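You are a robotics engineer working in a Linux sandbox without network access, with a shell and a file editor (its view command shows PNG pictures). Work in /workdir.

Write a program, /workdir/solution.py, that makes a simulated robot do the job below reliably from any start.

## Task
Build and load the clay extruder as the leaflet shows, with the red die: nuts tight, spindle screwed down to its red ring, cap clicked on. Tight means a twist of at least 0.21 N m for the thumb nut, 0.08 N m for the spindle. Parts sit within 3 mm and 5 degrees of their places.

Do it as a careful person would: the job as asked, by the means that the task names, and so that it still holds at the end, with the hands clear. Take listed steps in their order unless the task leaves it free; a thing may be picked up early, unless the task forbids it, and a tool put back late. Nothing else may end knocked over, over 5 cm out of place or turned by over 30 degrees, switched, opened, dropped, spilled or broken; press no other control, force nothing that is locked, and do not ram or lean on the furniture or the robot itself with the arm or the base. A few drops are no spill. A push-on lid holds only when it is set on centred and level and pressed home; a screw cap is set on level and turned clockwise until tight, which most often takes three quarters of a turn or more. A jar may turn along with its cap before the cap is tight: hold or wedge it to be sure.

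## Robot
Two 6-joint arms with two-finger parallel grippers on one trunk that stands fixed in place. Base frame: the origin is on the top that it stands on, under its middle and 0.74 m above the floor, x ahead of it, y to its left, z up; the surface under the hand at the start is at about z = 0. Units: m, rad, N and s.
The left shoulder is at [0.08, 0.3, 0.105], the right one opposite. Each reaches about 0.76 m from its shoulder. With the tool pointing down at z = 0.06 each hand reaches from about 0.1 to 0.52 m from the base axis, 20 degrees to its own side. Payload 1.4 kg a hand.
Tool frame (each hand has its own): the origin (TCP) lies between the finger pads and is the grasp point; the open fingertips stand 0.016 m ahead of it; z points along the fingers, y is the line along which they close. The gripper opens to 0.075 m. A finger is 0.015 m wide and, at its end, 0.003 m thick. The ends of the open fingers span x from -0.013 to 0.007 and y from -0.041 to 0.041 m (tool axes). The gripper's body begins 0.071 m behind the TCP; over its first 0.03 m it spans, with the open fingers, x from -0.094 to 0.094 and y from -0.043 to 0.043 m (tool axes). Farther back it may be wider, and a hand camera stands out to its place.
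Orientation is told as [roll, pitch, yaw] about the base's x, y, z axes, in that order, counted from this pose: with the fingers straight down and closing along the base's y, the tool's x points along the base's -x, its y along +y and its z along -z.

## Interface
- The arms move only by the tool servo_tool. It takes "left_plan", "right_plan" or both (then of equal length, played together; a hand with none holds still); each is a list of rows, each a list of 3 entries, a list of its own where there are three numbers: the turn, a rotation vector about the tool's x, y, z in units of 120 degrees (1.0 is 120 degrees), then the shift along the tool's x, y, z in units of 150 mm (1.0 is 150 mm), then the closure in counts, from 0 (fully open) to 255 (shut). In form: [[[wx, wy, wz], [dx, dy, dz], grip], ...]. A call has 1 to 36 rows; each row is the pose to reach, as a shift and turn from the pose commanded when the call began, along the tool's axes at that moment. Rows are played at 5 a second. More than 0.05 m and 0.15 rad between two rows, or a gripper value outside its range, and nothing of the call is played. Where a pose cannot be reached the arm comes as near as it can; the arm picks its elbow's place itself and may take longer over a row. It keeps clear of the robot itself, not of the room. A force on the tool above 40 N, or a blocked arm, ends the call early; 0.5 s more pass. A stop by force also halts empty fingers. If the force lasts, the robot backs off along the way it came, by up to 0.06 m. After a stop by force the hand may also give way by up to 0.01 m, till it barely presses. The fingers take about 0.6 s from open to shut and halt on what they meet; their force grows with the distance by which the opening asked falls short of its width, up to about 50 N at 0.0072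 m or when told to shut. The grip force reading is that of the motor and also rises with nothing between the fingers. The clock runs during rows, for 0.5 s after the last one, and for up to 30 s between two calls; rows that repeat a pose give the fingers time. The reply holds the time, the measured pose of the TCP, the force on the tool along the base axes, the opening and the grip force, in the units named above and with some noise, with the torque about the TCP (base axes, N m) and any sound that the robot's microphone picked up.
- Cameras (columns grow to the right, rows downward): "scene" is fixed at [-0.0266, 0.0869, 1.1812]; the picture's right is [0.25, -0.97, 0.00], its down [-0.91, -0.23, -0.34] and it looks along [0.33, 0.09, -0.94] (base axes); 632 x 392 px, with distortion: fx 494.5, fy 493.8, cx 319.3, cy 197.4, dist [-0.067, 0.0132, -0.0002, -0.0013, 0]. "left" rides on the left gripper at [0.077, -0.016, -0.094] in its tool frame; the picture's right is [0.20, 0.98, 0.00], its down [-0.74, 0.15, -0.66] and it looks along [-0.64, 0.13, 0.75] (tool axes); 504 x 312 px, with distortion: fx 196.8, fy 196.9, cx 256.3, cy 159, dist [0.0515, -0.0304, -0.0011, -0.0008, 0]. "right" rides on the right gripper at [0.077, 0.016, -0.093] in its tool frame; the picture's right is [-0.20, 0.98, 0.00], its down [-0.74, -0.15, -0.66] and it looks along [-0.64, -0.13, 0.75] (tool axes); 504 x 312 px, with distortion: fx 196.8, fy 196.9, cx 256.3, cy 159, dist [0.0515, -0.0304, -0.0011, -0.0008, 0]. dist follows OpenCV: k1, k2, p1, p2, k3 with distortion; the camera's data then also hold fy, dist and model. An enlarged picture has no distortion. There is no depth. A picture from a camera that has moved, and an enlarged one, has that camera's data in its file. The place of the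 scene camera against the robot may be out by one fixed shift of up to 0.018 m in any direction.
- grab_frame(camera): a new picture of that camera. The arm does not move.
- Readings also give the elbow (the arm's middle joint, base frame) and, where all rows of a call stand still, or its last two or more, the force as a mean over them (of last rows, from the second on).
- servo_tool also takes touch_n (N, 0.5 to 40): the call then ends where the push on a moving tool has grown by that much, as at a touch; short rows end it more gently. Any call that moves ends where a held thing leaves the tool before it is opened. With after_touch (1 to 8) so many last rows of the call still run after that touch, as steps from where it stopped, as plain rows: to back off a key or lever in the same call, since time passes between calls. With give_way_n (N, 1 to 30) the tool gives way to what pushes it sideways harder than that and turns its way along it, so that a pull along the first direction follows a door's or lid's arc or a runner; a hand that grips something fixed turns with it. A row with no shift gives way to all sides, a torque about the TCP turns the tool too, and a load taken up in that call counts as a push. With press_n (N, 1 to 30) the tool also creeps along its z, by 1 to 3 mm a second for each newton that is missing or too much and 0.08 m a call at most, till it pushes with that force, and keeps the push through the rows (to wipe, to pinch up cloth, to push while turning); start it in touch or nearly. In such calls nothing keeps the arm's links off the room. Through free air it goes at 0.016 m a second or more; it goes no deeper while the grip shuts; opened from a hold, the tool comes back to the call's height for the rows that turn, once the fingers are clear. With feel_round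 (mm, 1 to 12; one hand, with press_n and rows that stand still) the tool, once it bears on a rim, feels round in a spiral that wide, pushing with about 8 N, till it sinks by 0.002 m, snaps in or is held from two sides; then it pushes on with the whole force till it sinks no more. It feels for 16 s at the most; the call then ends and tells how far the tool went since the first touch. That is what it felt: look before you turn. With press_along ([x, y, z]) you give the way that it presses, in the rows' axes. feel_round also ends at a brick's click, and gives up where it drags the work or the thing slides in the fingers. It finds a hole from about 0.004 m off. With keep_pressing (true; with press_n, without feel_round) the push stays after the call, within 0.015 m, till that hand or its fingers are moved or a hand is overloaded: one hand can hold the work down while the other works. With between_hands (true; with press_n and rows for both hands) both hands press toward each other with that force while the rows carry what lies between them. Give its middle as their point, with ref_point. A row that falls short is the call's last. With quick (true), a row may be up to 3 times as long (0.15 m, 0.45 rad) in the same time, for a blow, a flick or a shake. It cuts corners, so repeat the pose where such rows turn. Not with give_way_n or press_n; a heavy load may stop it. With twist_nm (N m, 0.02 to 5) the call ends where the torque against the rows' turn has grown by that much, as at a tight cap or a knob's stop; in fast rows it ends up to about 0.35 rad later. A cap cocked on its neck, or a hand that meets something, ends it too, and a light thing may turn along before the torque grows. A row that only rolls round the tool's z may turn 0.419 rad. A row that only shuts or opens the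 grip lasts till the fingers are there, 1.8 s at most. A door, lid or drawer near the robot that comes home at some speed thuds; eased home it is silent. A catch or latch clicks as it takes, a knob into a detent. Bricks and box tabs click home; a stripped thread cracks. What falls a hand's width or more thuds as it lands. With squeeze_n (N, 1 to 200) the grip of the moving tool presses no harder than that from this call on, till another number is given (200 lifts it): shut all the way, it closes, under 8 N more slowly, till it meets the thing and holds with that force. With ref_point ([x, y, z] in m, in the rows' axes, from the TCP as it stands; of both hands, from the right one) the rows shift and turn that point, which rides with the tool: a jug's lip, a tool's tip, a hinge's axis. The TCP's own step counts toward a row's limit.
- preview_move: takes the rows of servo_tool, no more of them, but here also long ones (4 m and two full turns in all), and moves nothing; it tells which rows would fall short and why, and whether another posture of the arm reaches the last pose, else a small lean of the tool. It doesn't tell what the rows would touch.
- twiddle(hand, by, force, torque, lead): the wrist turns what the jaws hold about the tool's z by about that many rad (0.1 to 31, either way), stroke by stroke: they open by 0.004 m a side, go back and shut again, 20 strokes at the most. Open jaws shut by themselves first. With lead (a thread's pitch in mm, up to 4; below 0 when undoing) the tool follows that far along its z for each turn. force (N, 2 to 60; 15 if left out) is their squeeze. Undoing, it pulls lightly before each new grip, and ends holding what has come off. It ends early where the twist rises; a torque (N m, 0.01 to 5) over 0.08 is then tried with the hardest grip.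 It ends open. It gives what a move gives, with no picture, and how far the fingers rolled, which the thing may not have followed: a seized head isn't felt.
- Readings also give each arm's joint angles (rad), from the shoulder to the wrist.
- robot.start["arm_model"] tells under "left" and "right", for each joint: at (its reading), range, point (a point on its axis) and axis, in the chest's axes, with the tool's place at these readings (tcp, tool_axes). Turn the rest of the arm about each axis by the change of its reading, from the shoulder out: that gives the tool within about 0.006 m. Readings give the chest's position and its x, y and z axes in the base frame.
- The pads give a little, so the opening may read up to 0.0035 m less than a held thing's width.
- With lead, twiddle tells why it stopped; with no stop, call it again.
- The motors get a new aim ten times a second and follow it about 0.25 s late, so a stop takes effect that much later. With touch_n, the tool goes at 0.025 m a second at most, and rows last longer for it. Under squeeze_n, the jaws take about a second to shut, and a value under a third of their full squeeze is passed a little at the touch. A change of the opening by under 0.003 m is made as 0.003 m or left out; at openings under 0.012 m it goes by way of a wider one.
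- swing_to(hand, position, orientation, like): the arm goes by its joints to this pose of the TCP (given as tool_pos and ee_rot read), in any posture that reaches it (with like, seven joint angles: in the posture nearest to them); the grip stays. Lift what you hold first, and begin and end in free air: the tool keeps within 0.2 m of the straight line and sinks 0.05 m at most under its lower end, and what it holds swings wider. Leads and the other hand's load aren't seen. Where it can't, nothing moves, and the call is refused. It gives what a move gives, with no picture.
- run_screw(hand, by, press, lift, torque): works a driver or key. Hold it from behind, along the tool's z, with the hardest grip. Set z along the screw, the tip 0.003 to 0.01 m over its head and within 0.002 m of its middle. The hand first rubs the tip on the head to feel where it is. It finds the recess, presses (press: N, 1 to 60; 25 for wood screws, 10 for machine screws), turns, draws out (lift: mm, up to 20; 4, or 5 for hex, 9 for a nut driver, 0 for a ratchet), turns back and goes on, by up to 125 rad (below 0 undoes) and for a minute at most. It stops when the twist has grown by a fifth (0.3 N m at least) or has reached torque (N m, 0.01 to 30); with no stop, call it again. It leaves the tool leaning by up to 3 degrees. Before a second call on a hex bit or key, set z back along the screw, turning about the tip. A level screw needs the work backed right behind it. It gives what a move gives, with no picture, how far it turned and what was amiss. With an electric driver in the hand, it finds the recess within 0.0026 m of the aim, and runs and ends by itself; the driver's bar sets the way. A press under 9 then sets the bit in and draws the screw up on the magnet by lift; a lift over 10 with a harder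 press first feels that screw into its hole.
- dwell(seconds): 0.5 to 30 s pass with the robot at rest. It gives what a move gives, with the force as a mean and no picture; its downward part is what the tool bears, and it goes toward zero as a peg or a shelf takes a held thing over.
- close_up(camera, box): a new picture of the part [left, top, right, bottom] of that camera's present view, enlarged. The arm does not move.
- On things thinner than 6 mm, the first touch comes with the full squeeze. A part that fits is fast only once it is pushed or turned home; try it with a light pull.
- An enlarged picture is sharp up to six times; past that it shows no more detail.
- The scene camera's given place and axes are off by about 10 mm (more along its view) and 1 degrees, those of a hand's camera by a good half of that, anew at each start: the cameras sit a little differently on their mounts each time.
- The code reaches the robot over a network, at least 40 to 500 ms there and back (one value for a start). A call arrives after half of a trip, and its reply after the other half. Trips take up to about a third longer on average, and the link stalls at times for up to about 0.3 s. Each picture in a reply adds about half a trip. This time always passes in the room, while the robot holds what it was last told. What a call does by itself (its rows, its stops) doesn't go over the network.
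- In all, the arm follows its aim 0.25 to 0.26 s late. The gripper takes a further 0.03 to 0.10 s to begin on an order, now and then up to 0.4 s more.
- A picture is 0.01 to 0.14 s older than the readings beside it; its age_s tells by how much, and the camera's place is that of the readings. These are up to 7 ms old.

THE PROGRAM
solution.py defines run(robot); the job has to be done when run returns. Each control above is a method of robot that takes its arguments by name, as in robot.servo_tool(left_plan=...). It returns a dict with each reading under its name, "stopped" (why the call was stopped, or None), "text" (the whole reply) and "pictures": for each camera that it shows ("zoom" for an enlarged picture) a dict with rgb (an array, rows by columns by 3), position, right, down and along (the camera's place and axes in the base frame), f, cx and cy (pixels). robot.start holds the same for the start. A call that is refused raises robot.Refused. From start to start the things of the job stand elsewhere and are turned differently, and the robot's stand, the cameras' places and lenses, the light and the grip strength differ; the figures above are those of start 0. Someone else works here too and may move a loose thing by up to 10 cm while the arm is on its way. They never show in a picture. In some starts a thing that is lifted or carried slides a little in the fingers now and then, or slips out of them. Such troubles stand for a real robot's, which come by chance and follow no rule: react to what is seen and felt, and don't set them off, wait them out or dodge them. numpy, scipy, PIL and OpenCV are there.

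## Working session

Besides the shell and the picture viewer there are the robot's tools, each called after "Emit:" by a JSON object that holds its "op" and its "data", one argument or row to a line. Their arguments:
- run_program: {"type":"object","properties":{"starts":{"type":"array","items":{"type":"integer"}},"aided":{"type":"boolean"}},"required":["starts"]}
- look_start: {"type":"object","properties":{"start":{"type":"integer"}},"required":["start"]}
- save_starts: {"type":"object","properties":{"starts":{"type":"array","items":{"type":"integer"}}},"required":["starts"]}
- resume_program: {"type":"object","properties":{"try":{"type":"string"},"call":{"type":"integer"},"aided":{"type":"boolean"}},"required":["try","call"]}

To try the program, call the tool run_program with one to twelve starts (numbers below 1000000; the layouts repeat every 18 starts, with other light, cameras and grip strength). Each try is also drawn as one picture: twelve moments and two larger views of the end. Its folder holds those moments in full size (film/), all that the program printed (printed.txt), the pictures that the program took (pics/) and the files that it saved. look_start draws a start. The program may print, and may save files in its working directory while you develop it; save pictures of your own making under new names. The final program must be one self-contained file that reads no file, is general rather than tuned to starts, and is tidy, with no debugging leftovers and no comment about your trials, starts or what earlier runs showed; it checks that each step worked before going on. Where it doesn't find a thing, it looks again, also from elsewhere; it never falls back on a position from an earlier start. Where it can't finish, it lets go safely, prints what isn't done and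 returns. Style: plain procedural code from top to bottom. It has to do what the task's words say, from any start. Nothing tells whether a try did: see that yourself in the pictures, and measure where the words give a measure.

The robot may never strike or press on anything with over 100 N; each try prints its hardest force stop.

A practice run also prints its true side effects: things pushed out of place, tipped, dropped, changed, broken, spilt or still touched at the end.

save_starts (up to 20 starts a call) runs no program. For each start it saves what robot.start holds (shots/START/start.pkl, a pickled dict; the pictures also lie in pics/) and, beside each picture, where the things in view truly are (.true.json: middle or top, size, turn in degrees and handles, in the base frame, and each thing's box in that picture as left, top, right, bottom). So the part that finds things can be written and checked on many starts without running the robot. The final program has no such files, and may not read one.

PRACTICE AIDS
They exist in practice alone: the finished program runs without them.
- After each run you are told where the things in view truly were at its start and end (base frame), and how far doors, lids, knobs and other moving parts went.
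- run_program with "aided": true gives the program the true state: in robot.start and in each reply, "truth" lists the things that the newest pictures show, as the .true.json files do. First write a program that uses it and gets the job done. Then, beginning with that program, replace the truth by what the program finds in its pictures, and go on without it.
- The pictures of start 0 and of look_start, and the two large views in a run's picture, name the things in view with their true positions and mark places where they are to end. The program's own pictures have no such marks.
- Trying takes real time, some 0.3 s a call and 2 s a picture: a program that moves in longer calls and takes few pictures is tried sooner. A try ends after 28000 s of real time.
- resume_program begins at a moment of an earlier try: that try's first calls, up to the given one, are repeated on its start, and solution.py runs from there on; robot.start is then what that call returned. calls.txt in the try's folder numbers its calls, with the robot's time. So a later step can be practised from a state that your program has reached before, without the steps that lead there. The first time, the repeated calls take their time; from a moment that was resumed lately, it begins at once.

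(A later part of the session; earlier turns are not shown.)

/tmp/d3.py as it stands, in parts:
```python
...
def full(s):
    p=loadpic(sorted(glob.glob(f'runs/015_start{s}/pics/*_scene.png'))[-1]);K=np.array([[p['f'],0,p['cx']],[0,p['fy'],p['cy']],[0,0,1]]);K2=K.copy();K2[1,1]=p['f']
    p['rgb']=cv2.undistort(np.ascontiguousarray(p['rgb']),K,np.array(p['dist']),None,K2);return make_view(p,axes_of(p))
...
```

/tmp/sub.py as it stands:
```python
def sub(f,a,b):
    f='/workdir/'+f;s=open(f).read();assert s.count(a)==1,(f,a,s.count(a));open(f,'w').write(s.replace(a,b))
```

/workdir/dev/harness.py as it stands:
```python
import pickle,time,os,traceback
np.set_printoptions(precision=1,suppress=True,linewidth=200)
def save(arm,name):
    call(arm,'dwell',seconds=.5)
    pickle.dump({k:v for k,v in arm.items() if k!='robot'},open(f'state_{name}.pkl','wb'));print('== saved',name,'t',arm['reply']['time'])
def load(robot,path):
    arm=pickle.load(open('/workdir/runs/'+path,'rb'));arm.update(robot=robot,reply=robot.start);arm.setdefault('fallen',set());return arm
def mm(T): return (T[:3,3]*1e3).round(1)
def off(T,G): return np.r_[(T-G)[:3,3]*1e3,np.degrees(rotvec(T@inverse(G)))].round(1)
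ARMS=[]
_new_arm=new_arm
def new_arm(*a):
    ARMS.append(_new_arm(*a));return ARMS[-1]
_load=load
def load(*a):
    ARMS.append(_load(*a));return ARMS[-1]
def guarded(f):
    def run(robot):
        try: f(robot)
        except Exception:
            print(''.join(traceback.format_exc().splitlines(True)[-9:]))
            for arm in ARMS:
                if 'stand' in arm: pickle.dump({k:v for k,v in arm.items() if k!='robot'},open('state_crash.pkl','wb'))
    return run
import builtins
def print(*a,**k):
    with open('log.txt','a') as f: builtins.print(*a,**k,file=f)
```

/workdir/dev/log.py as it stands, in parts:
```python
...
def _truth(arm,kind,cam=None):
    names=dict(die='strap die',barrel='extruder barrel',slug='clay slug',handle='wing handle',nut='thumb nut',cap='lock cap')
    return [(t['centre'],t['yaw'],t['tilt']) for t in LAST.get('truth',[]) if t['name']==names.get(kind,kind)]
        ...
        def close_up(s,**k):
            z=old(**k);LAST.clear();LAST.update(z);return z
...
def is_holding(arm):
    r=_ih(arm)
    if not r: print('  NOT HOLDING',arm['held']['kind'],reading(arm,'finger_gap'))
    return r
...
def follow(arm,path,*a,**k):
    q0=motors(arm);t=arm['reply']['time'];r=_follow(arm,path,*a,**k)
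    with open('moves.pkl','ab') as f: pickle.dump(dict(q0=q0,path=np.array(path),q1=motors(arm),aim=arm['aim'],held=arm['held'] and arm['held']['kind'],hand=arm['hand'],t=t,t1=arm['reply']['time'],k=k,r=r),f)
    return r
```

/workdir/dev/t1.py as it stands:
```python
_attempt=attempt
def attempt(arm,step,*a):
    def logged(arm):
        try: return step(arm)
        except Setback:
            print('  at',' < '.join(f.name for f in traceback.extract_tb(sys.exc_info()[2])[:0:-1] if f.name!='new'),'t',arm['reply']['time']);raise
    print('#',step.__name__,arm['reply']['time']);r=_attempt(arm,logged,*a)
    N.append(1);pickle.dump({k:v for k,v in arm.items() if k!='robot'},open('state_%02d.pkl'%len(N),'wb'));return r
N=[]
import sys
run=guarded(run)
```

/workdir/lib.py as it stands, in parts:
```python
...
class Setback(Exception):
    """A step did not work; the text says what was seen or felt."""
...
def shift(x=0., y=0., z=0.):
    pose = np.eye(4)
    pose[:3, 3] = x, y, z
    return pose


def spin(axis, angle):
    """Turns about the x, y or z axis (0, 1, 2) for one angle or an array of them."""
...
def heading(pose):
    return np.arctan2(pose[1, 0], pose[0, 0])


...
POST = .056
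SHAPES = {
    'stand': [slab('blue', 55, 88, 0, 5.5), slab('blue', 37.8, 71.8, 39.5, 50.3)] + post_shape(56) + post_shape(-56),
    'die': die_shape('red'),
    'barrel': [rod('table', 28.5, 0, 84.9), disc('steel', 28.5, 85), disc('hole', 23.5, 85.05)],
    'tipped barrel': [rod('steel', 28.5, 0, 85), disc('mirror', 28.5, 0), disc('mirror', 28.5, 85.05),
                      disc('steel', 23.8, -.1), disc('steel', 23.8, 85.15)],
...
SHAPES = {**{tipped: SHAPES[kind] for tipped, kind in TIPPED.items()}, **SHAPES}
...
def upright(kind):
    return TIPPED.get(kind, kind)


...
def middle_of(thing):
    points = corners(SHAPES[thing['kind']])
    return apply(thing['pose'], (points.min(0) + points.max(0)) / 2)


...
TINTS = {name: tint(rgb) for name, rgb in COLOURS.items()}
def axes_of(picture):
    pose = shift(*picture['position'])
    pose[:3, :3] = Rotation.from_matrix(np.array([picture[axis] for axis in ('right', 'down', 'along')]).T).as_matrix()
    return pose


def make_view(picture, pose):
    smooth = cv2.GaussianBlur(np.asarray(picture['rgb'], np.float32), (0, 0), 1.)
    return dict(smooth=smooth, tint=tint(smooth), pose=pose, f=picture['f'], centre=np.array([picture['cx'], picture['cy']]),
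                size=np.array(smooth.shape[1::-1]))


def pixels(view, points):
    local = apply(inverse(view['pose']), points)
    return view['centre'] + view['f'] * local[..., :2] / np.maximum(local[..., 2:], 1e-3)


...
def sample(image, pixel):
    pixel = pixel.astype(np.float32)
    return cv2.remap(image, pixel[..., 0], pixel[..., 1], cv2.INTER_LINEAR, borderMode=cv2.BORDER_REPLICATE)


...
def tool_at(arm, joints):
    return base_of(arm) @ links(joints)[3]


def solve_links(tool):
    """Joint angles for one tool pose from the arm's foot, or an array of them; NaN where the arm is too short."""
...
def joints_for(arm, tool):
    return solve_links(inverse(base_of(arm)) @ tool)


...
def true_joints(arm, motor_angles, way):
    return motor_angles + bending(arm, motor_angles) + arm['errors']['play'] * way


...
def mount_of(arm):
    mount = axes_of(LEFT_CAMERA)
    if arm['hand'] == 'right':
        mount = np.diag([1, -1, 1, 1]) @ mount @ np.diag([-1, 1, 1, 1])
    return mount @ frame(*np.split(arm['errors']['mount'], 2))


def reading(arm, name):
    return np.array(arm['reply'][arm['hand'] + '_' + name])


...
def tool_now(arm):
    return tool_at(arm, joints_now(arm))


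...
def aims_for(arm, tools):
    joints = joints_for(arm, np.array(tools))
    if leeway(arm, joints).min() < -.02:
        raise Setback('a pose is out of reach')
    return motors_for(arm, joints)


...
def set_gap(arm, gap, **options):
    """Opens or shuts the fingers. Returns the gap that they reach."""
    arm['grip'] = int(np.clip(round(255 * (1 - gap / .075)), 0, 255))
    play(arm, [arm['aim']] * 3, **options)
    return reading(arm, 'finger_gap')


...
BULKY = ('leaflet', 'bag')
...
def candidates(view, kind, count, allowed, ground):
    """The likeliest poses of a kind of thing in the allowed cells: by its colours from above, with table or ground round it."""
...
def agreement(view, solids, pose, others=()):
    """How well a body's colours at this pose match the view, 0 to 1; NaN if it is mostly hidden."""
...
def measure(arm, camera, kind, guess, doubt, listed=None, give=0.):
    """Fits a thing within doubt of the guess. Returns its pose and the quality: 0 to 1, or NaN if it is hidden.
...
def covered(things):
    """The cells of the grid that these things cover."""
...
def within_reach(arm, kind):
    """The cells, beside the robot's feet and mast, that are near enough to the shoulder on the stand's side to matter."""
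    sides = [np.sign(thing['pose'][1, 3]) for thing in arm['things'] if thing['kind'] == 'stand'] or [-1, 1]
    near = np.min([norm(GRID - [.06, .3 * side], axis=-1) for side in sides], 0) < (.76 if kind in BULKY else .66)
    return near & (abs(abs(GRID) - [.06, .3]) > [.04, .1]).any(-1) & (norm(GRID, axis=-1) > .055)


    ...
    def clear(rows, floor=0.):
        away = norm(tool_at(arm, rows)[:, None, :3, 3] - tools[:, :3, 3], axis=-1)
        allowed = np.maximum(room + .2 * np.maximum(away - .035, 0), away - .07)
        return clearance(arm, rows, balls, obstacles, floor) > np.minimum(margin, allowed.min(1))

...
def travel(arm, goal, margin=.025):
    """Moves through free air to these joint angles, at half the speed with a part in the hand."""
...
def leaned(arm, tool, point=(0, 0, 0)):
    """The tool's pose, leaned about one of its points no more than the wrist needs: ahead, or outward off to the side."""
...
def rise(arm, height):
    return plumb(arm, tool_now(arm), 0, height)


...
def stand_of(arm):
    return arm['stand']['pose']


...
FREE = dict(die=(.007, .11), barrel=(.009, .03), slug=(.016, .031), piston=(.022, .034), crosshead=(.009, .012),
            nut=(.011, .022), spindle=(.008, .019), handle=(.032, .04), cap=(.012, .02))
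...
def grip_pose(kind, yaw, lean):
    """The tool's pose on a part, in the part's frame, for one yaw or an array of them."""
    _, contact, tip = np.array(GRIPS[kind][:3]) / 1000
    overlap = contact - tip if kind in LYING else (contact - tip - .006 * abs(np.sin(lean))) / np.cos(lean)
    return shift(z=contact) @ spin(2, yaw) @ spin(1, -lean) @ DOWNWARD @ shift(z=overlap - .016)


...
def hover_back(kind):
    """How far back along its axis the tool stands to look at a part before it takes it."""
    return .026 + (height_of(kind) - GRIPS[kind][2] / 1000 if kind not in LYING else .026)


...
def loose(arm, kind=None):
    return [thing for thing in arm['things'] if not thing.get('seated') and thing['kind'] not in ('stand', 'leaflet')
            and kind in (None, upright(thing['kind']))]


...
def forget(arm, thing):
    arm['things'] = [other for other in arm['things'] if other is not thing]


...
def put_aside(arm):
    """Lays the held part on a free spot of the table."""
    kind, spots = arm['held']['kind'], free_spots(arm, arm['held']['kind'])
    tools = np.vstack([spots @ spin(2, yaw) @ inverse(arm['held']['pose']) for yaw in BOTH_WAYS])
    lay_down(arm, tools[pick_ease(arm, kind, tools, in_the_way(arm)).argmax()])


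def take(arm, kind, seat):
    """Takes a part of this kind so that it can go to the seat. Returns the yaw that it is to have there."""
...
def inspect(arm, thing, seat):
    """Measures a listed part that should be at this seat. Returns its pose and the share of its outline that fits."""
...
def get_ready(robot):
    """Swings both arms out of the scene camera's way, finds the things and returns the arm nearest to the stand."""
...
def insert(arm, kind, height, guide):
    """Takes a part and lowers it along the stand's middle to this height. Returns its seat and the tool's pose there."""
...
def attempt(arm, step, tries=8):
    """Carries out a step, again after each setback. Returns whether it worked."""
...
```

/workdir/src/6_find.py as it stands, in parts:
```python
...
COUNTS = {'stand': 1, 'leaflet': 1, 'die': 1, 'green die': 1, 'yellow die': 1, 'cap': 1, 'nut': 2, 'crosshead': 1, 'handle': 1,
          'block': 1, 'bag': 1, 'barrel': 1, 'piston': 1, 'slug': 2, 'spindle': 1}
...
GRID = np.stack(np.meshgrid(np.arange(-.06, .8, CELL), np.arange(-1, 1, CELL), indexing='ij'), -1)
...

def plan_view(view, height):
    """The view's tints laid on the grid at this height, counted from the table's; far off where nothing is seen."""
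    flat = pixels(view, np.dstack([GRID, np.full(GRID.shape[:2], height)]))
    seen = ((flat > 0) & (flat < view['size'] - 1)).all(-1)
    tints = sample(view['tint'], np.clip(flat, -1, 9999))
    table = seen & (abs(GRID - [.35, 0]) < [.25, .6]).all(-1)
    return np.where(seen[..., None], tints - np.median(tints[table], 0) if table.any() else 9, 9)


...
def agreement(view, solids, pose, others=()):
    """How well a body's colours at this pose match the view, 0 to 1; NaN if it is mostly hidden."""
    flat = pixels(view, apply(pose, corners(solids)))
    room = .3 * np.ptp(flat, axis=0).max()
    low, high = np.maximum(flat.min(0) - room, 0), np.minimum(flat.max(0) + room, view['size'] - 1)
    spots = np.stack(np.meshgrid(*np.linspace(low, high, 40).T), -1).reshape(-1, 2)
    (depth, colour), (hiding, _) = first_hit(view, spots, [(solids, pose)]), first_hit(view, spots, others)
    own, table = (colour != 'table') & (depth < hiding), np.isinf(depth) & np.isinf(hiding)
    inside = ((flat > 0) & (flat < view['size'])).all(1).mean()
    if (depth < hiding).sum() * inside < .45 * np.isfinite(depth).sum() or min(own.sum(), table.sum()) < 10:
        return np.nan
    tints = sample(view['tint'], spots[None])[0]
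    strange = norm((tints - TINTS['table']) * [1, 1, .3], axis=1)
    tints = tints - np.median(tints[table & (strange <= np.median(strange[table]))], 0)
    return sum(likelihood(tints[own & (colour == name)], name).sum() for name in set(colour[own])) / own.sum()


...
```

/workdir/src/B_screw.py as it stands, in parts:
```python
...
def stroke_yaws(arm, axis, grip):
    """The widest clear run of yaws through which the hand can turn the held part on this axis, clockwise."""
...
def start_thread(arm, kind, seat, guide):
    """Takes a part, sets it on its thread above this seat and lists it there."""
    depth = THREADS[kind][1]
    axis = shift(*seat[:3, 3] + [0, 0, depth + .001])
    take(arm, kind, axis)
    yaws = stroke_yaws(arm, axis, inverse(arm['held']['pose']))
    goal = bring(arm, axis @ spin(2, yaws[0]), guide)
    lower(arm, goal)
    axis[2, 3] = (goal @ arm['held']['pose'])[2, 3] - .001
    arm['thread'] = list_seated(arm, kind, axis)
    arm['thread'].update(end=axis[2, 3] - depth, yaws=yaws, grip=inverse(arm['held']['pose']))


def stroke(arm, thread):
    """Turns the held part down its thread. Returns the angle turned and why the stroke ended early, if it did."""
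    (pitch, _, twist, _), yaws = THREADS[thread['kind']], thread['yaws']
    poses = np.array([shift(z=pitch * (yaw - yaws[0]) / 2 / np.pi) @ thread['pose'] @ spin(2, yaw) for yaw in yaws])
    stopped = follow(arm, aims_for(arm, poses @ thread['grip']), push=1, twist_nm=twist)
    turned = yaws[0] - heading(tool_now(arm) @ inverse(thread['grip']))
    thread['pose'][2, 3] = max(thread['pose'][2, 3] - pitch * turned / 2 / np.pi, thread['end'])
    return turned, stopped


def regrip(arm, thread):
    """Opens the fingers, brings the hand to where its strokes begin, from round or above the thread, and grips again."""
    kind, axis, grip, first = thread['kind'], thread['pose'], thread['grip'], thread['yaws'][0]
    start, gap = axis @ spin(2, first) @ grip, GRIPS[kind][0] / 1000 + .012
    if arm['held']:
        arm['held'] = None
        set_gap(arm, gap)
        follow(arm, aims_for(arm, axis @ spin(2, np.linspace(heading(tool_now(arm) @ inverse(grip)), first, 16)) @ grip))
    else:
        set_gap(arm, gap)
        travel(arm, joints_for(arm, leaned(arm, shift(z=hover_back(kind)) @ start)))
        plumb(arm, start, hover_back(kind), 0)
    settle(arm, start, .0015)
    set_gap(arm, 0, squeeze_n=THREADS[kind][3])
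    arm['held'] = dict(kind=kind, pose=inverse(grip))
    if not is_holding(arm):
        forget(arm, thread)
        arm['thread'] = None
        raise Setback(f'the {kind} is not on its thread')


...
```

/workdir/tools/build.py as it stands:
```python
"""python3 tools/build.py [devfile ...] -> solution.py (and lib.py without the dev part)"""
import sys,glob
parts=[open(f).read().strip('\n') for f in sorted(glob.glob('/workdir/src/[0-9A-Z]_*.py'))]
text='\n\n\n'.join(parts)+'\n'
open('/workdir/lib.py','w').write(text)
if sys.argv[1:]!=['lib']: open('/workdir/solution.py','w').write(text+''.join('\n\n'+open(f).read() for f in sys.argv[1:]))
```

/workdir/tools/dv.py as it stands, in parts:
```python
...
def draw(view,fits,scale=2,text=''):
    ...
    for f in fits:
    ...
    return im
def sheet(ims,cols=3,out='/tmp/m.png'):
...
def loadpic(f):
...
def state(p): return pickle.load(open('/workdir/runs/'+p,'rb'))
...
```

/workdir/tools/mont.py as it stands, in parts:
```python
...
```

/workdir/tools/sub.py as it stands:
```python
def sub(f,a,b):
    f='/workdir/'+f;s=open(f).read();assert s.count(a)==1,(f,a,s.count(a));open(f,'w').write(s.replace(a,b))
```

```bash
cd /workdir && python3 - <<'E'
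import sys;sys.path.insert(0,'tools')
from sub import sub
f='src/B_screw.py'
sub(f,"""    yaws = stroke_yaws(arm, axis, inverse(arm['held']['pose']))
""","""    along = arm['held']['pose'][2, :3] * [1, 1, 1]
    yaws = stroke_yaws(arm, axis, inverse(arm['held']['pose']))
""") if False else None
sub(f,"""    yaws = stroke_yaws(arm, axis, inverse(arm['held']['pose']))
""","""    fingers = inverse(arm['held']['pose'])[:3, 2]
    grip = grip_pose(kind, 0, np.arctan2(fingers[0], -fingers[2]))  # for each new grip, however the part slides in this one
    yaws = stroke_yaws(arm, axis, grip)
""")
sub(f,"yaws=yaws, grip=inverse(arm['held']['pose']))","yaws=yaws, grip=grip)")
sub(f,"""    stopped = follow(arm, aims_for(arm, poses @ thread['grip']), push=1, twist_nm=twist)
    turned = yaws[0] - heading(tool_now(arm) @ inverse(thread['grip']))
""","""    tools = [leaned(arm, tool, arm['held']['pose'][:3, 3]) for tool in poses @ inverse(arm['held']['pose'])]
    stopped = follow(arm, aims_for(arm, tools), push=1, twist_nm=twist)
    turned = yaws[0] - heading(tool_now(arm) @ arm['held']['pose'])
""")
sub(f,"""    if not is_holding(arm):
        forget(arm, thread)
        arm['thread'] = None
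        raise Setback(f'the {kind} is not on its thread')
""","""    if is_holding(arm):
        return
    set_gap(arm, gap)
    rise(arm, hover_back(kind))
    if inspect(arm, thread, axis)['score'] > .6:
        arm['held'], thread['grip'] = None, shift(z=-.0015) @ grip
        raise Setback(f'the fingers have slid off the {kind}')
    forget(arm, thread)
    arm['thread'] = None
    raise Setback(f'the {kind} is not on its thread')
""")
E
cat > dev/t4.py <<'E'
STEPS=STEPS[:3]
E
python3 tools/build.py dev/harness.py dev/log.py dev/t1.py dev/t4.py; cat src/3_fit.py
```

```text
# ---------------------------------------------------------------- fitting outlines to pictures

def tint(rgb):
    """Two chroma channels and a weak lightness channel; their differences do not depend on the light."""
    return np.log(np.asarray(rgb, np.float32) + 10) @ np.array([[1, 0, .1], [-1, -1, .1], [0, 1, .1]], np.float32)


TINTS = {name: tint(rgb) for name, rgb in COLOURS.items()}


def axes_of(picture):
    pose = shift(*picture['position'])
    pose[:3, :3] = Rotation.from_matrix(np.array([picture[axis] for axis in ('right', 'down', 'along')]).T).as_matrix()
    return pose


def make_view(picture, pose):
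    smooth = cv2.GaussianBlur(np.asarray(picture['rgb'], np.float32), (0, 0), 1.)
    return dict(smooth=smooth, tint=tint(smooth), pose=pose, f=picture['f'], centre=np.array([picture['cx'], picture['cy']]),
                size=np.array(smooth.shape[1::-1]))


def pixels(view, points):
    local = apply(inverse(view['pose']), points)
    return view['centre'] + view['f'] * local[..., :2] / np.maximum(local[..., 2:], 1e-3)


def rays(view, pixel):
    flat = (np.asarray(pixel, float) - view['centre']) / view['f']
    return np.concatenate([flat, np.ones_like(flat[..., :1])], -1) @ view['pose'][:3, :3].T


def first_hit(view, pixel, bodies):
    """Depth and colour name of what the bodies (solids, pose) show at these pixels."""
    depth = np.full(len(pixel), np.inf)
    colour = np.full(len(pixel), 'table', dtype=object)
    way = rays(view, pixel)
    for solids, pose in bodies:
        eye, local = apply(inverse(pose), view['pose'][:3, 3]), way @ pose[:3, :3]
        for part in solids:
            slope = local @ part['planes'][:, :3].T
            reach = -(part['planes'] @ np.append(eye, 1)) / np.where(slope == 0, 1e-12, slope)
            enter = np.where(slope < 0, reach, 0).max(1)
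            hit = (enter < np.where(slope >= 0, reach, np.inf).min(1)) & (enter < depth)
            depth[hit], colour[hit] = enter[hit], part['colour']
    return depth, colour


def outline(view, solids, pose, others, spacing=4):
    """Visible outline points of a body, their normals in the picture and the step of tint across them."""
    points, normals, own = [], [], []
    for part in solids:
        if apply(inverse(view['pose']) @ pose, part['points'])[:, 2].min() < .01:
            continue
        flat = pixels(view, apply(pose, part['points']))
        loop = cv2.convexHull(flat.astype(np.float32), returnPoints=False)[:, 0]
        sides = flat[np.roll(loop, -1)] - flat[loop]
        ends = np.cumsum(norm(sides, axis=1))
        at = np.arange(spacing / 2, ends[-1], spacing)
        i = np.searchsorted(ends, at)
        length = norm(sides[i], axis=1)
        share = ((ends[i] - at) / length)[:, None]
        points.append(share * part['points'][loop[i]] + (1 - share) * part['points'][np.roll(loop, -1)[i]])
        normals.append(sides[i][:, ::-1] * [1, -1] / length[:, None])
        own += [part['colour']] * len(i)
    if not own:
        return np.zeros((0, 3)), np.zeros((0, 2)), np.zeros((0, 3))
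    points, normals, own = np.vstack(points), np.vstack(normals), np.array(own, dtype=object)
    flat = pixels(view, apply(pose, points))
    keep = ((flat > 6) & (flat < view['size'] - 7)).all(1)
    points, normals, own, flat = points[keep], normals[keep], own[keep], flat[keep]
    bodies = [(solids, pose)] + list(others)
    depth, inner = first_hit(view, flat - .3 * normals, bodies)
    _, outer = first_hit(view, flat + .3 * normals, bodies)
    _, deeper = first_hit(view, flat - 3 * normals, bodies)
    _, farther = first_hit(view, flat + 3 * normals, bodies)
    step = np.array([TINTS[a] - TINTS[b] for a, b in zip(inner, outer)]).reshape(-1, 3)
    keep = (inner == own) & (inner == deeper) & (outer == farther) & (norm(step, axis=1) > .13)
    keep &= depth > apply(inverse(view['pose']) @ pose, points)[:, 2] - .006
    return points[keep], normals[keep], step[keep]


def sample(image, pixel):
    pixel = pixel.astype(np.float32)
    return cv2.remap(image, pixel[..., 0], pixel[..., 1], cv2.INTER_LINEAR, borderMode=cv2.BORDER_REPLICATE)


def likeness(view, seen, step):
    """How well the seen steps of tint match the expected ones, 0 to 1. A lenient view gives some credit to any edge."""
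    size = norm(step, axis=-1)
    along = (seen * step).sum(-1) / size
    across = np.sqrt(np.maximum((seen ** 2).sum(-1) - along ** 2, 0))
    return np.clip((along - .6 * across) / (.6 * size), view.get('lenient', 0) * np.minimum(norm(seen, axis=-1) / .15, 1), 1)


def best_shift(view, flat, normals, step, reach):
    """The shift in the picture that lays an outline best on the edges there."""
    pick = slice(None, None, max(1, len(flat) // 120))
    flat, normals, step = flat[pick], normals[pick], step[pick]
    axis = np.linspace(-reach, reach, 2 * int(min(reach / 2, 25)) + 1)
    shifts = np.stack(np.meshgrid(axis, axis), -1).reshape(-1, 1, 2)
    gap = max(3, 1.2 * (axis[1] - axis[0]))
    seen = sample(view['tint'], flat - gap * normals + shifts) - sample(view['tint'], flat + gap * normals + shifts)
    score = likeness(view, seen, step).mean(1) - .03 * (shifts[:, 0] ** 2).sum(1) / reach ** 2
    return shifts[score.argmax(), 0], score.max()


def edges_near(view, flat, normals, step, reach):
    """Offsets along the normals to the edges within reach, and their likeness to the expected edge."""
    offsets = np.arange(-reach - 4, reach + 5)
    line = flat[:, None] + offsets[:, None] * normals[:, None]
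    colours, tints = sample(view['smooth'], line), sample(view['tint'], line)
    slope = norm(colours[:, 2:] - colours[:, :-2], axis=-1)
    before, here, after = slope[:, 2:-4], slope[:, 3:-3], slope[:, 4:-2]
    peak = (here > before) & (here >= after) & (here > 3)
    fine = .5 * (before - after) / np.minimum(before - 2 * here + after, -1e-6)
    seen = (tints[:, :-8] + tints[:, 2:-6] - tints[:, 6:-2] - tints[:, 8:]) / 2
    return offsets[4:-4] + np.clip(fine, -.5, .5), likeness(view, seen, step[:, None]) * peak


def fit(view, solids, guess, spread, others=(), search=0., pivot=None):
    """Pose of a body from its outline. spread: prior errors (3 shifts, 3 turns) or their covariance."""
    pivot = apply(guess, corners(solids).mean(0)) if pivot is None else pivot
    prior = inverse(np.diag(np.square(spread)) if np.ndim(spread) == 1 else spread)
    change, found = np.zeros(6), dict(pose=guess, score=0., count=0, weight=prior)
    distance = apply(inverse(view['pose']), pivot)[2]
    stages = [(14, (8, 6, 4, 3)), (6, (3, 2, 1.5)), (4, (1.5, 1.2, 1.2))]
    for stage, (reach, widths) in enumerate(stages):
        pose = nudged(guess, change, pivot)
        points, normals, step = outline(view, solids, pose, others)
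        if len(points) < 12:
            return found
        flat = pixels(view, apply(pose, points))
        if stage == 0 and search:
            flat = flat + best_shift(view, flat, normals, step, max(6, search * view['f'] / abs(distance)))[0]
        offsets, match = edges_near(view, flat, normals, step, reach)
        rows = np.arange(len(points))
        now = np.zeros(len(points))
        for width in widths:
            vote = match * np.exp(-.5 * ((offsets - now[:, None]) / width) ** 2)
            best = vote.argmax(1)
            weight = vote[rows, best] * (match[rows, best] > .15) / (2.5 * width ** 2)
            for _ in range(2):
                moved = [pixels(view, apply(nudged(guess, change + d, pivot), points)) for d in np.eye(7, 6, -1) * 1e-5]
                along = ((np.array(moved) - flat) * normals).sum(-1)
                slope = (along[1:] - along[0]).T / 1e-5
                total = slope.T @ (weight[:, None] * slope) + prior
                update = np.linalg.solve(total, slope.T @ (weight * (offsets[rows, best] - along[0])) - prior @ change)
                change = change + update
                now = along[0] + slope @ update
    miss = offsets[rows, best] - now
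    good = (match[rows, best] > .25) & (abs(miss) < 1.5)
    return dict(pose=nudged(guess, change, pivot), score=good.mean(), count=good.sum(), weight=total, change=change,
                points=points, normals=normals, good=good, seen=flat + offsets[rows, best][:, None] * normals, miss=miss)
```

Emit:
{"op": "run_program", "data": {
  "starts": [89]
}}

```text
start 89: the program ran to its end; ended at 289 s after 208 calls; force stops 0; side effects: none; picture: runs/075_start89/film.png
truly, at the start (base frame, m): strap die middle [0.134, 0.418, 0.008], turned -53.0 degrees; extruder barrel middle [0.504, 0.22, 0.043], turned -106.0 degrees; clay slug middle [0.359, 0.462, 0.015], turned -89.0 degrees; clay slug middle [0.434, 0.475, 0.015], turned -86.0 degrees; piston middle [0.445, 0.547, 0.018], turned -118.0 degrees; crosshead middle [0.248, 0.038, 0.007], turned 41.0 degrees; wing handle middle [0.257, 0.213, 0.009], turned 58.0 degrees; thumb nut middle [0.438, 0.01, 0.008], turned -85.0 degrees; thumb nut middle [0.151, 0.226, 0.008], turned -152.0 degrees; spindle middle [0.452, 0.3, 0.014], turned -177.0 degrees; lock cap middle [0.38, 0.001, 0.009], turned 115.0 degrees; coil die middle [0.265, 0.61, 0.008], turned -70.0 degrees; long ware board middle [0.48, -0.2, 0.006], turned -88.0 degrees; star die middle [0.255, 0.43, 0.008], turned -70.0 degrees; bagged clay middle [0.45, 0.85, 0.043], turned -94.0 degrees; spindle block middle [0.425, 0.1, 0.017], turned -90.0 degrees
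truly, at the end (base frame, m): strap die middle [0.36, 0.3, 0.06], turned -91.0 degrees; extruder barrel middle [0.359, 0.299, 0.105], turned -91.0 degrees; clay slug middle [0.359, 0.462, 0.015], turned -89.0 degrees; clay slug middle [0.359, 0.302, 0.083], turned -116.0 degrees; piston middle [0.445, 0.547, 0.018], turned -118.0 degrees; crosshead middle [0.248, 0.038, 0.007], turned 41.0 degrees; wing handle middle [0.257, 0.213, 0.009], turned 58.0 degrees; thumb nut middle [0.438, 0.01, 0.008], turned -85.0 degrees; thumb nut middle [0.151, 0.226, 0.008], turned -152.0 degrees; spindle middle [0.452, 0.3, 0.014], turned -177.0 degrees; lock cap middle [0.38, 0.001, 0.009], turned 115.0 degrees; star die middle [0.255, 0.43, 0.008], turned -70.0 degrees; coil die middle [0.265, 0.61, 0.008], turned -70.0 degrees
```

```bash
cd /workdir && cat tools/dv.py 2>/dev/null || find . -name dv.py | head; python3 tools/build.py lib; cat runs/075_start89/log.txt | head -20 | cut -c1-200
```

```text
import sys,json,glob,pickle,time;sys.path.insert(0,'/workdir')
from lib import *
np.set_printoptions(precision=2,suppress=True,linewidth=190)
def draw(view,fits,scale=2,text=''):
    im=cv2.resize(view['smooth'].astype(np.uint8),None,fx=scale,fy=scale,interpolation=cv2.INTER_CUBIC)
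    for f in fits:
        if 'points' not in f: continue
        for p,g in zip(pixels(view,apply(f['pose'],f['points'])),f['good']):
            cv2.circle(im,tuple(int(round((x+.5)*scale-.5)) for x in p),1,(0,255,0) if g else (255,0,255),-1)
    cv2.putText(im,text+' '+' '.join('%.2f/%d'%(f['score'],f['count']) for f in fits),(4,16),cv2.FONT_HERSHEY_SIMPLEX,.5,(255,255,0),1)
    return im
def sheet(ims,cols=3,out='/tmp/m.png'):
    h=max(i.shape[0] for i in ims);w=max(i.shape[1] for i in ims)
    W=np.zeros((h*((len(ims)+cols-1)//cols),w*min(cols,len(ims)),3),np.uint8)
    for k,i in enumerate(ims): W[h*(k//cols):,w*(k%cols):][:i.shape[0],:i.shape[1]]=i
    cv2.imwrite(out,W[:,:,::-1])
def loadpic(f):
    p=json.load(open(f[:-4]+'.json'));p['rgb']=cv2.imread(f)[:,:,::-1];return p
NAME={'strap die':'die','extruder barrel':'barrel','clay slug':'slug','piston':'piston','crosshead':'crosshead','wing handle':'handle','thumb nut':'nut','spindle':'spindle','lock cap':'cap','coil die':'green die','star die':'yellow die','spindle block':'block','bagged clay':'bag'}
def truth(s):
    T={}
    for f in glob.glob(f'/workdir/shots/{s%18}/pics/*.true.json'):
        for t in json.load(open(f))['things']: T[(t['name'],tuple(t['centre']))]=t
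    T=list(T.values());y=[t for t in T if t['name']=='spindle block'][0]['centre'][1]+.2
    out=[('stand',shift(.36,y))]
    for t in T:
        k=NAME.get(t['name'],t['name']);a=np.radians(t['yaw'])+(np.pi/2 if k in('spindle','die') else 0)
        out.append((k,shift(*t['centre'][:2])@spin(2,a)@LYING.get(k,np.eye(4))))
    return out
def state(p): return pickle.load(open('/workdir/runs/'+p,'rb'))
def off(T,G): return np.r_[(T-G)[:3,3]*1e3,np.degrees(rotvec(T@inverse(G)))].round(1)
# calibrate 14.8
# take_stock 125.0
# seat_die 125.0
  held 151 die gap 43.9 fit 0.95/165 [ 0.8 -0.  16. ] lean -12.9 side 0.0 
  grasp 133 die True lean 12 [135.1 419.7   1.1] at 1 yaw -0  gap 43.9
  held 166 die gap 43.9 fit 0.94/164 [ 0.8 -0.  15.7] lean -12.2 side 0.3 
  held 170 die gap 43.9 fit 0.92/162 [ 1.  -0.  15.5] lean -12.2 side 0.1 
  guide stand [-0.1 -0.8  0.7] 0.74/217
  lower die n=1 sight [0.1 0.8 1.7] [0.1 0.3 7. ] >-2 [-0.2  0.8  1.7  0.1 -0.1  0.1] [ 1.3 -0.7  1.6]
  inspect die [ 0.9 -0.3  0.9  0.3 -0.4 -0. ] 0.99/140 []
# seat_barrel 183.2
  not seen block kept
  not seen spindle kept
  not seen barrel FORGOTTEN
  grasp 188 barrel False lean 28 [506.1 223.6   0. ] at -1 yaw -0  gap 75.0
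  not seen spindle kept
  held 215 barrel gap 56.3 fit 0.79/106 [-1.5  0.1 17. ] lean 33.7 side 0.0 
  grasp 197 barrel True lean 32 [574.2 213.4  -1.1] at -1 yaw -15  gap 56.3
  held 222 barrel gap 56.3 fit 0.82/155 [-2.6  0.3 18.2] lean 33.1 side 0.0 
  held 224 barrel gap 56.3 fit 0.83/163 [-2.6  0.3 18.2] lean 33.2 side 0.0 
```

```bash
cd /workdir && cat >> tools/dv.py <<'E'
def view_of(arm,f):
    """view of a saved picture with the calibrated camera pose"""
    p=loadpic(f)
    if p['position'][2]>.8: return make_view(p,arm['scene'])
    plain=dict(arm,errors=dict(arm['errors'],mount=np.zeros(6)))
    q=solve_links(inverse(arm['foot'])@axes_of(p)@inverse(mount_of(plain)))
    return make_view(p,tool_at(arm,true_joints(arm,q,0))@mount_of(arm))
E
cat > /tmp/a.py <<'E'
import sys;sys.path.insert(0,'/workdir/tools')
from dv import *
arm=state('075_start89/state_05.pkl');forget(arm,loose(arm,'slug')[0]);arm['fallen'].add('slug')
print([(t['kind'],(middle_of(t)*1e3).round().tolist()) for t in arm['things'] if t['kind'] in BULKY])
cover=covered(arm['things'])
for n in (777,481,719,808):
    v=view_of(arm,f'/workdir/runs/073_start89/pics/{n}_zoom.png')
    for kind in ('slug','tipped slug'):
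        print(n,kind,[(middle_of(dict(kind=kind,pose=p))*1e3).round()[:2].astype(int).tolist() for p in candidates(v,kind,10,~cover&within_reach(arm,'slug'),False)])
for n in range(778,790):
    p=loadpic(f'/workdir/runs/073_start89/pics/{n}_zoom.png') if glob.glob(f'/workdir/runs/073_start89/pics/{n}_zoom.png') else None
E
python3 /tmp/a.py; P=runs/073_start89/pics; python3 tools/mont.py 6 .4 $(for n in 778 779 780 781 782 783 784 785 786 787 788 789 793 794 795 796 797 798 799 800 801 802 803 804; do echo $P/${n}_zoom.png; done)
```

```text
[('leaflet', [647.0, 552.0, 133.0]), ('bag', [450.0, 862.0, 42.0])]
777 slug [[438, 525], [338, 772], [713, 330], [470, 285], [563, 327], [423, 357], [455, 787], [488, 787], [40, 200], [205, 835]]
777 tipped slug [[433, 527], [458, 287], [335, 762], [703, 322], [560, 320], [430, 502], [40, 200], [418, 350], [338, 787], [65, 200]]
481 slug [[540, 687]]
481 tipped slug [[540, 682]]
719 slug [[540, 685]]
719 tipped slug [[540, 680]]
808 slug [[30, 72], [323, -118], [293, 22], [473, 317], [105, 252], [103, -138], [10, 55], [308, -243], [315, -165], [310, -215]]
808 tipped slug [[328, -93], [115, 262], [40, 87], [113, -115], [295, 37], [468, 320], [310, -210], [325, -118], [313, -185], [28, 65]]Traceback (most recent call last):
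  File "/workdir/tools/mont.py", line 14, in <module>
    mont(sys.argv[3:],cols=int(sys.argv[1]),scale=float(sys.argv[2]))
    ~~~~^^^^^^^^^^^^^^^^^^^^^^^^^^^^^^^^^^^^^^^^^^^^^^^^^^^^^^^^^^^^^
  File "/workdir/tools/mont.py", line 4, in mont
    ims=[Image.open(p).convert('RGB') for p in files]
         ~~~~~~~~~~^^^
    fp = builtins.open(filename, "rb")
FileNotFoundError: [Errno 2] No such file or directory: 'runs/073_start89/pics/787_zoom.png'
```

View /tmp/m.png

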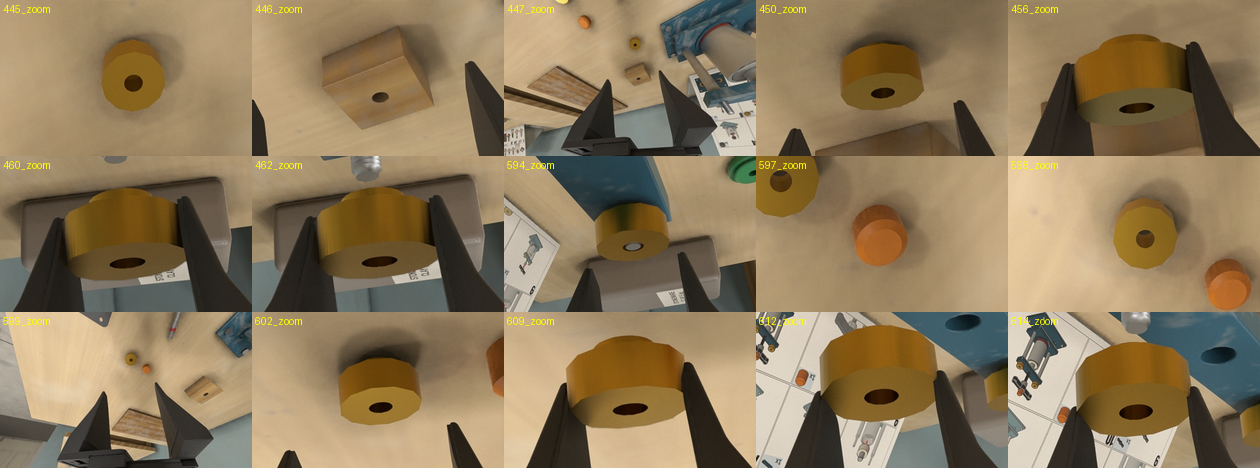

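```bash
cd /workdir && cat > /tmp/a.py <<'E'
import sys;sys.path.insert(0,'/workdir/tools')
from dv import *
import lib
arm=state('075_start89/state_05.pkl');forget(arm,loose(arm,'slug')[0]);arm['fallen'].add('slug')
ims=[];cover=covered(arm['things'])
v0=view_of(arm,'/workdir/runs/073_start89/pics/777_zoom.png')
F=[];_fit=lib.fit
def ff(*a,**k): F.append(_fit(*a,**k));return F[-1]
lib.fit=ff
for kind,idx,ns in (('slug',1,(779,)),('tipped slug',2,(784,))):
  g=candidates(v0,kind,10,~cover&within_reach(arm,'slug'),False)[idx]
  for n in ns:
    v=view_of(arm,f'/workdir/runs/073_start89/pics/{n}_zoom.png');lib.look=lambda *a:v
    F.clear();p,q=measure(arm,'scene',kind,g,.01);print(kind,n,q,middle_of(dict(kind=kind,pose=p)),[(round(f['score'],2),f['count']) for f in F],agreement(v,SHAPES[kind],F[1]['pose'],[]))
    ims.append(draw(v,[F[1]],1))
sheet(ims,2)
E
python3 /tmp/a.py
```

```text
slug 779 nan [0.34 0.77 0.01] [(0.0, 0), (0.0, 0), (0.0, 0), (0.0, 0), (0.0, 0), (0.0, 0), (0.0, 0), (0.0, 0), (0.0, 0), (0.0, 0), (0.0, 0), (0.0, 0)] 0.560527298876694
tipped slug 784 nan [0.34 0.76 0.02] [(0.0, 0), (0.0, 0)] 0.5817540085542624
```

View /tmp/m.png

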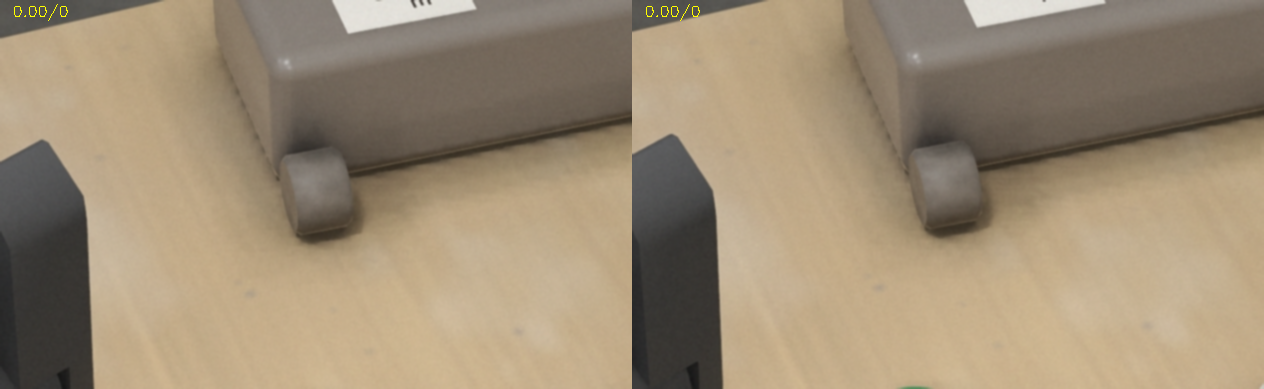

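```bash
cd /workdir && sed -i "s/^lib.fit=ff/lib.fit=ff;lib.in_view=lambda arm,c,but=None:bodies([t for t in arm['things'] if t['kind'] not in BULKY],but)/" /tmp/a.py && sed -i "s/    ims.append(draw(v,\[F\[1\]\],1))/    ims.append(draw(v,[F[1]],2)[200:560,480:880]);print(np.degrees(np.arctan2(g[1,2],g[0,2])),np.degrees(np.arctan2(p[1,2],p[0,2])))/" /tmp/a.py && python3 /tmp/a.py
```

```text
slug 779 0.018310960403962826 [0.34 0.78 0.01] [(np.float64(0.09), np.int64(6)), (np.float64(0.1), np.int64(7)), (np.float64(0.13), np.int64(9)), (np.float64(0.07), np.int64(5)), (np.float64(0.13), np.int64(9)), (np.float64(0.1), np.int64(7)), (np.float64(0.09), np.int64(6)), (np.float64(0.09), np.int64(6)), (np.float64(0.11), np.int64(8)), (np.float64(0.11), np.int64(8)), (np.float64(0.12), np.int64(9)), (np.float64(0.14), np.int64(10))] 0.6446205448333852
0.0 0.0
tipped slug 784 0.10364473116196861 [0.34 0.77 0.02] [(np.float64(0.12), np.int64(8)), (np.float64(0.12), np.int64(8)), (np.float64(0.12), np.int64(8)), (np.float64(0.15), np.int64(10)), (np.float64(0.24), np.int64(16)), (np.float64(0.24), np.int64(16))] 0.7582900794949281
169.99999999999997 177.90152389484652
```

View /tmp/m.png

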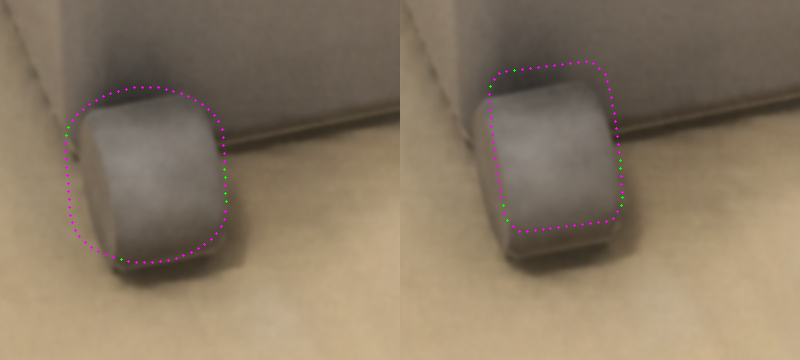

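```bash
cd /workdir && cat > dev/t5.py <<'E'
# drop campaign: every part is let go once on its way to the seat
import zlib
DROP=dict(armed=False,share=None,row=None);NAMES=dict(die='strap die',barrel='extruder barrel',slug='clay slug',handle='wing handle',nut='thumb nut',cap='lock cap')
RNG=np.random.default_rng(SEED)
_call=call
def call(arm,control,**k):
    key=arm['hand']+'_plan'
    if control=='servo_tool' and DROP['row'] is not None and arm['held']:
        plan,n=k[key],DROP['row']
        if n<len(plan)-1:
            DROP['row']=None;g=max(0,int(255*(1-(reading(arm,'finger_gap')+.008)/.075)))
            _call(arm,control,**{key:plan[:n]+[[r[0],r[1],g] for r in plan[n:n+2]]})
            r=_call(arm,control,**{key:[[[0,0,0],[0,0,0],255]]*4});r['stopped']='TEST DROP'
            print('  DROP',arm['held']['kind'],'row',n,mm(tool_now(arm)@arm['held']['pose']),'t',r['time'],'calls',COUNT[0]);return r
        DROP['row']=max(0,n-len(plan))
    return _call(arm,control,**k)
_follow=follow
def follow(arm,path,*a,**k):
    if DROP['share'] is not None and arm['held']:
        DROP['row']=3+int(DROP['share']*max(len(path)-5,0));DROP['share']=None
    return _follow(arm,path,*a,**k)
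def arm_drop():
    if DROP['armed']: DROP.update(armed=False,share=RNG.random()**POWER)
_bring=bring
def bring(arm,*a): arm_drop();return _bring(arm,*a)
COUNT=[0]
class Counting:
    def __init__(s,r): s.r=r;s.start=r.start;s.Refused=r.Refused
    def __getattr__(s,n):
        def f(**k): r=getattr(s.r,n)(**k);COUNT[0]+=1;return r
        return f
def dry(kind,y,z,turn=np.eye(4)):
    def step(arm):
        seat=stand_of(arm)@shift(0,y,z)@turn;seat=seat@spin(2,take(arm,kind,seat))
        if DROP['armed']:
            arm_drop();travel(arm,joints_for(arm,leaned(arm,shift(z=FREE[kind][1])@seat@inverse(arm['held']['pose']))))
        put_aside(arm)
        if kind in ('nut','slug'): arm['things'].append(arm['things'].pop(0))
    step.__name__='dry_'+kind;return step
_recover=recover
def recover(arm):
    if arm['held'] and not is_holding(arm):
        pickle.dump({k:v for k,v in arm.items() if k!='robot'},open('state_drop_%d.pkl'%COUNT[0],'wb'))
    _recover(arm)
def where(arm,kind):
    T=arm['robot'].close_up(camera='scene',box=[0,0,632,392]).get('truth',[])
    return [(t['centre'],t['yaw'],t['tilt']) for t in T if t['name']==NAMES.get(kind,kind)]
_measure2=measure;SAMPLES=[]
def measure(arm,camera,kind,guess,doubt,listed=None,give=0.):
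    LAST['view']=None;r=_measure2(arm,camera,kind,guess,doubt,listed,give);v=LAST['view']
    if upright(kind) in arm['fallen'] and v and upright(kind)==DROP.get('kind'):
        with open('samples.pkl','ab') as f:
            pickle.dump(dict(t=arm['reply']['time'],camera=camera,kind=kind,guess=guess,doubt=doubt,give=give,result=r,listed=listed is not None,
              things=[(t['kind'],t['pose']) for t in arm['things'] if t is not listed],tool=tool_now(arm),gap=reading(arm,'finger_gap'),truth=_truth(arm,upright(kind)),
              png=cv2.imencode('.png',np.asarray(LAST['pictures']['zoom']['rgb'],np.uint8))[1],pose=v['pose'],f=v['f'],centre=v['centre']),f)
    return r
def run(robot):
    global RNG
    RNG=np.random.default_rng([SEED,zlib.crc32(robot.start['text'].encode())])
    arm=get_ready(Counting(robot));attempt(arm,calibrate);attempt(arm,take_stock,1);real=True
    for kind,step,alt in (('die',seat_die,None),('barrel',seat_barrel,dry('barrel',0,.062)),('slug',load_slug,dry('slug',0,.134)),('slug',load_slug,dry('slug',0,.134)),
                 ('piston',seat_piston,dry('piston',0,.128)),('crosshead',seat_crosshead,None),('nut',None,dry('nut',POST,.189)),('nut',None,dry('nut',-POST,.189)),
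                 ('spindle',None,dry('spindle',0,.1775)),('handle',None,dry('handle',0,.2385)),('cap',None,dry('cap',0,.258))):
        step=step if real and step else alt
        if not step: continue
        DROP.update(armed=True,share=None,row=None,kind=kind);t=arm['reply']['time']
        ok=attempt(arm,step,4)
        if not ok:
            real=False;attempt(arm,stand_back,2)
            if arm['held']: arm['held']=None
        print('RESULT',kind,ok,'%.0f s'%(arm['reply']['time']-t),'' if ok else where(arm,kind))
        if not ok:
            arm['fallen'].discard(kind);COUNTS[kind]-=1
            for th in loose(arm,kind)[:1]: forget(arm,th);arm['doubted'].append(th)
run=guarded(run)
E
echo "SEED=1;POWER=1.3" > dev/seed.py
python3 - <<'E'
import sys;sys.path.insert(0,'tools')
from sub import sub
f='src/6_find.py'
sub(f,"""    table = seen & (abs(GRID - [.35, 0]) < [.25, .6]).all(-1)
    return np.where(seen[..., None], tints - np.median(tints[table], 0) if table.any() else 9, 9)
""","""    table = seen & (abs(GRID - [.3, 0]) < [.25, .85]).all(-1)
    return np.where(seen[..., None], tints - table_tint(tints[table]) if table.any() else 9, 9)
""")
sub(f,"""def plan_view(view, height):""","""def table_tint(tints):
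    \"\"\"The table's tint in this light, from tints of which many are the table's.\"\"\"
    strange = norm((tints - TINTS['table']) * [1, 1, .3], axis=1)
    return np.median(tints[strange <= np.median(strange)], 0)


def plan_view(view, height):""")
sub(f,"""    strange = norm((tints - TINTS['table']) * [1, 1, .3], axis=1)
    tints = tints - np.median(tints[table & (strange <= np.median(strange[table]))], 0)
""","""    tints = tints - table_tint(tints[table])
""")
E
python3 tools/build.py lib; cat > /tmp/b.py <<'E'
import sys;sys.path.insert(0,'/workdir/tools')
from dv import *
arm=state('075_start89/state_05.pkl');forget(arm,loose(arm,'slug')[0]);arm['fallen'].add('slug')
cover=covered(arm['things'])
for n in (777,481,719,808):
    v=view_of(arm,f'/workdir/runs/073_start89/pics/{n}_zoom.png')
    for kind in ('slug','tipped slug'):
        print(n,kind,[(middle_of(dict(kind=kind,pose=p))*1e3).round()[:2].astype(int).tolist() for p in candidates(v,kind,6,~cover&within_reach(arm,'slug'),False)])
    flat=pixels(v,np.dstack([GRID,np.full(GRID.shape[:2],.03)]));seen=((flat>0)&(flat<v['size']-1)).all(-1);t=sample(v['tint'],np.clip(flat,-1,9999))
    a=seen&(abs(GRID-[.35,0])<[.25,.6]).all(-1);b=seen&(abs(GRID-[.3,0])<[.25,.85]).all(-1);print(a.sum(),np.median(t[a],0),b.sum(),table_tint(t[b]),TINTS['table'])
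E
python3 /tmp/b.py 2>&1 | grep -v Warn; ls tools
```

```text
777 slug [[438, 525], [335, 770], [470, 285], [713, 327], [560, 327], [455, 787]]
777 tipped slug [[433, 527], [458, 287], [333, 762], [703, 322], [560, 320], [430, 502]]
62990 [ 0.11 -0.21  1.56] 81370 [ 0.12 -0.21  1.56] [ 0.13 -0.26  1.54]
481 slug [[340, 760], [515, 777], [490, 780], [465, 782], [345, 785], [440, 782]]
481 tipped slug [[338, 752], [518, 775], [493, 770], [343, 777], [468, 772], [443, 777]]
1157 [ 0.06 -0.06  1.56] 12751 [ 0.14 -0.23  1.53] [ 0.13 -0.26  1.54]
719 slug [[340, 762], [518, 775], [345, 787], [403, 785], [493, 777], [428, 785]]
719 tipped slug [[340, 755], [520, 770], [345, 780], [495, 765], [400, 777], [423, 790]]
1619 [ 0.06 -0.06  1.58] 12288 [ 0.14 -0.23  1.53] [ 0.13 -0.26  1.54]
808 slug [[293, 17], [323, -118], [473, 317], [308, -240], [315, -165], [310, -215]]
808 tipped slug [[295, 35], [328, -95], [468, 320], [310, -210], [325, -120], [115, 260]]
72812 [ 0.13 -0.21  1.52] 88196 [ 0.14 -0.22  1.57] [ 0.13 -0.26  1.54]
aim.py
brief.sh
build.py
bundle.py
dv.py
fake.py
fing.py
fr.py
heldpics.py
lay.py
leaf.py
map.py
mc.py
mont.py
mv.py
near.py
plan.py
pt.py
rb.py
show.sh
st.py
sub.py
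whole.py
```

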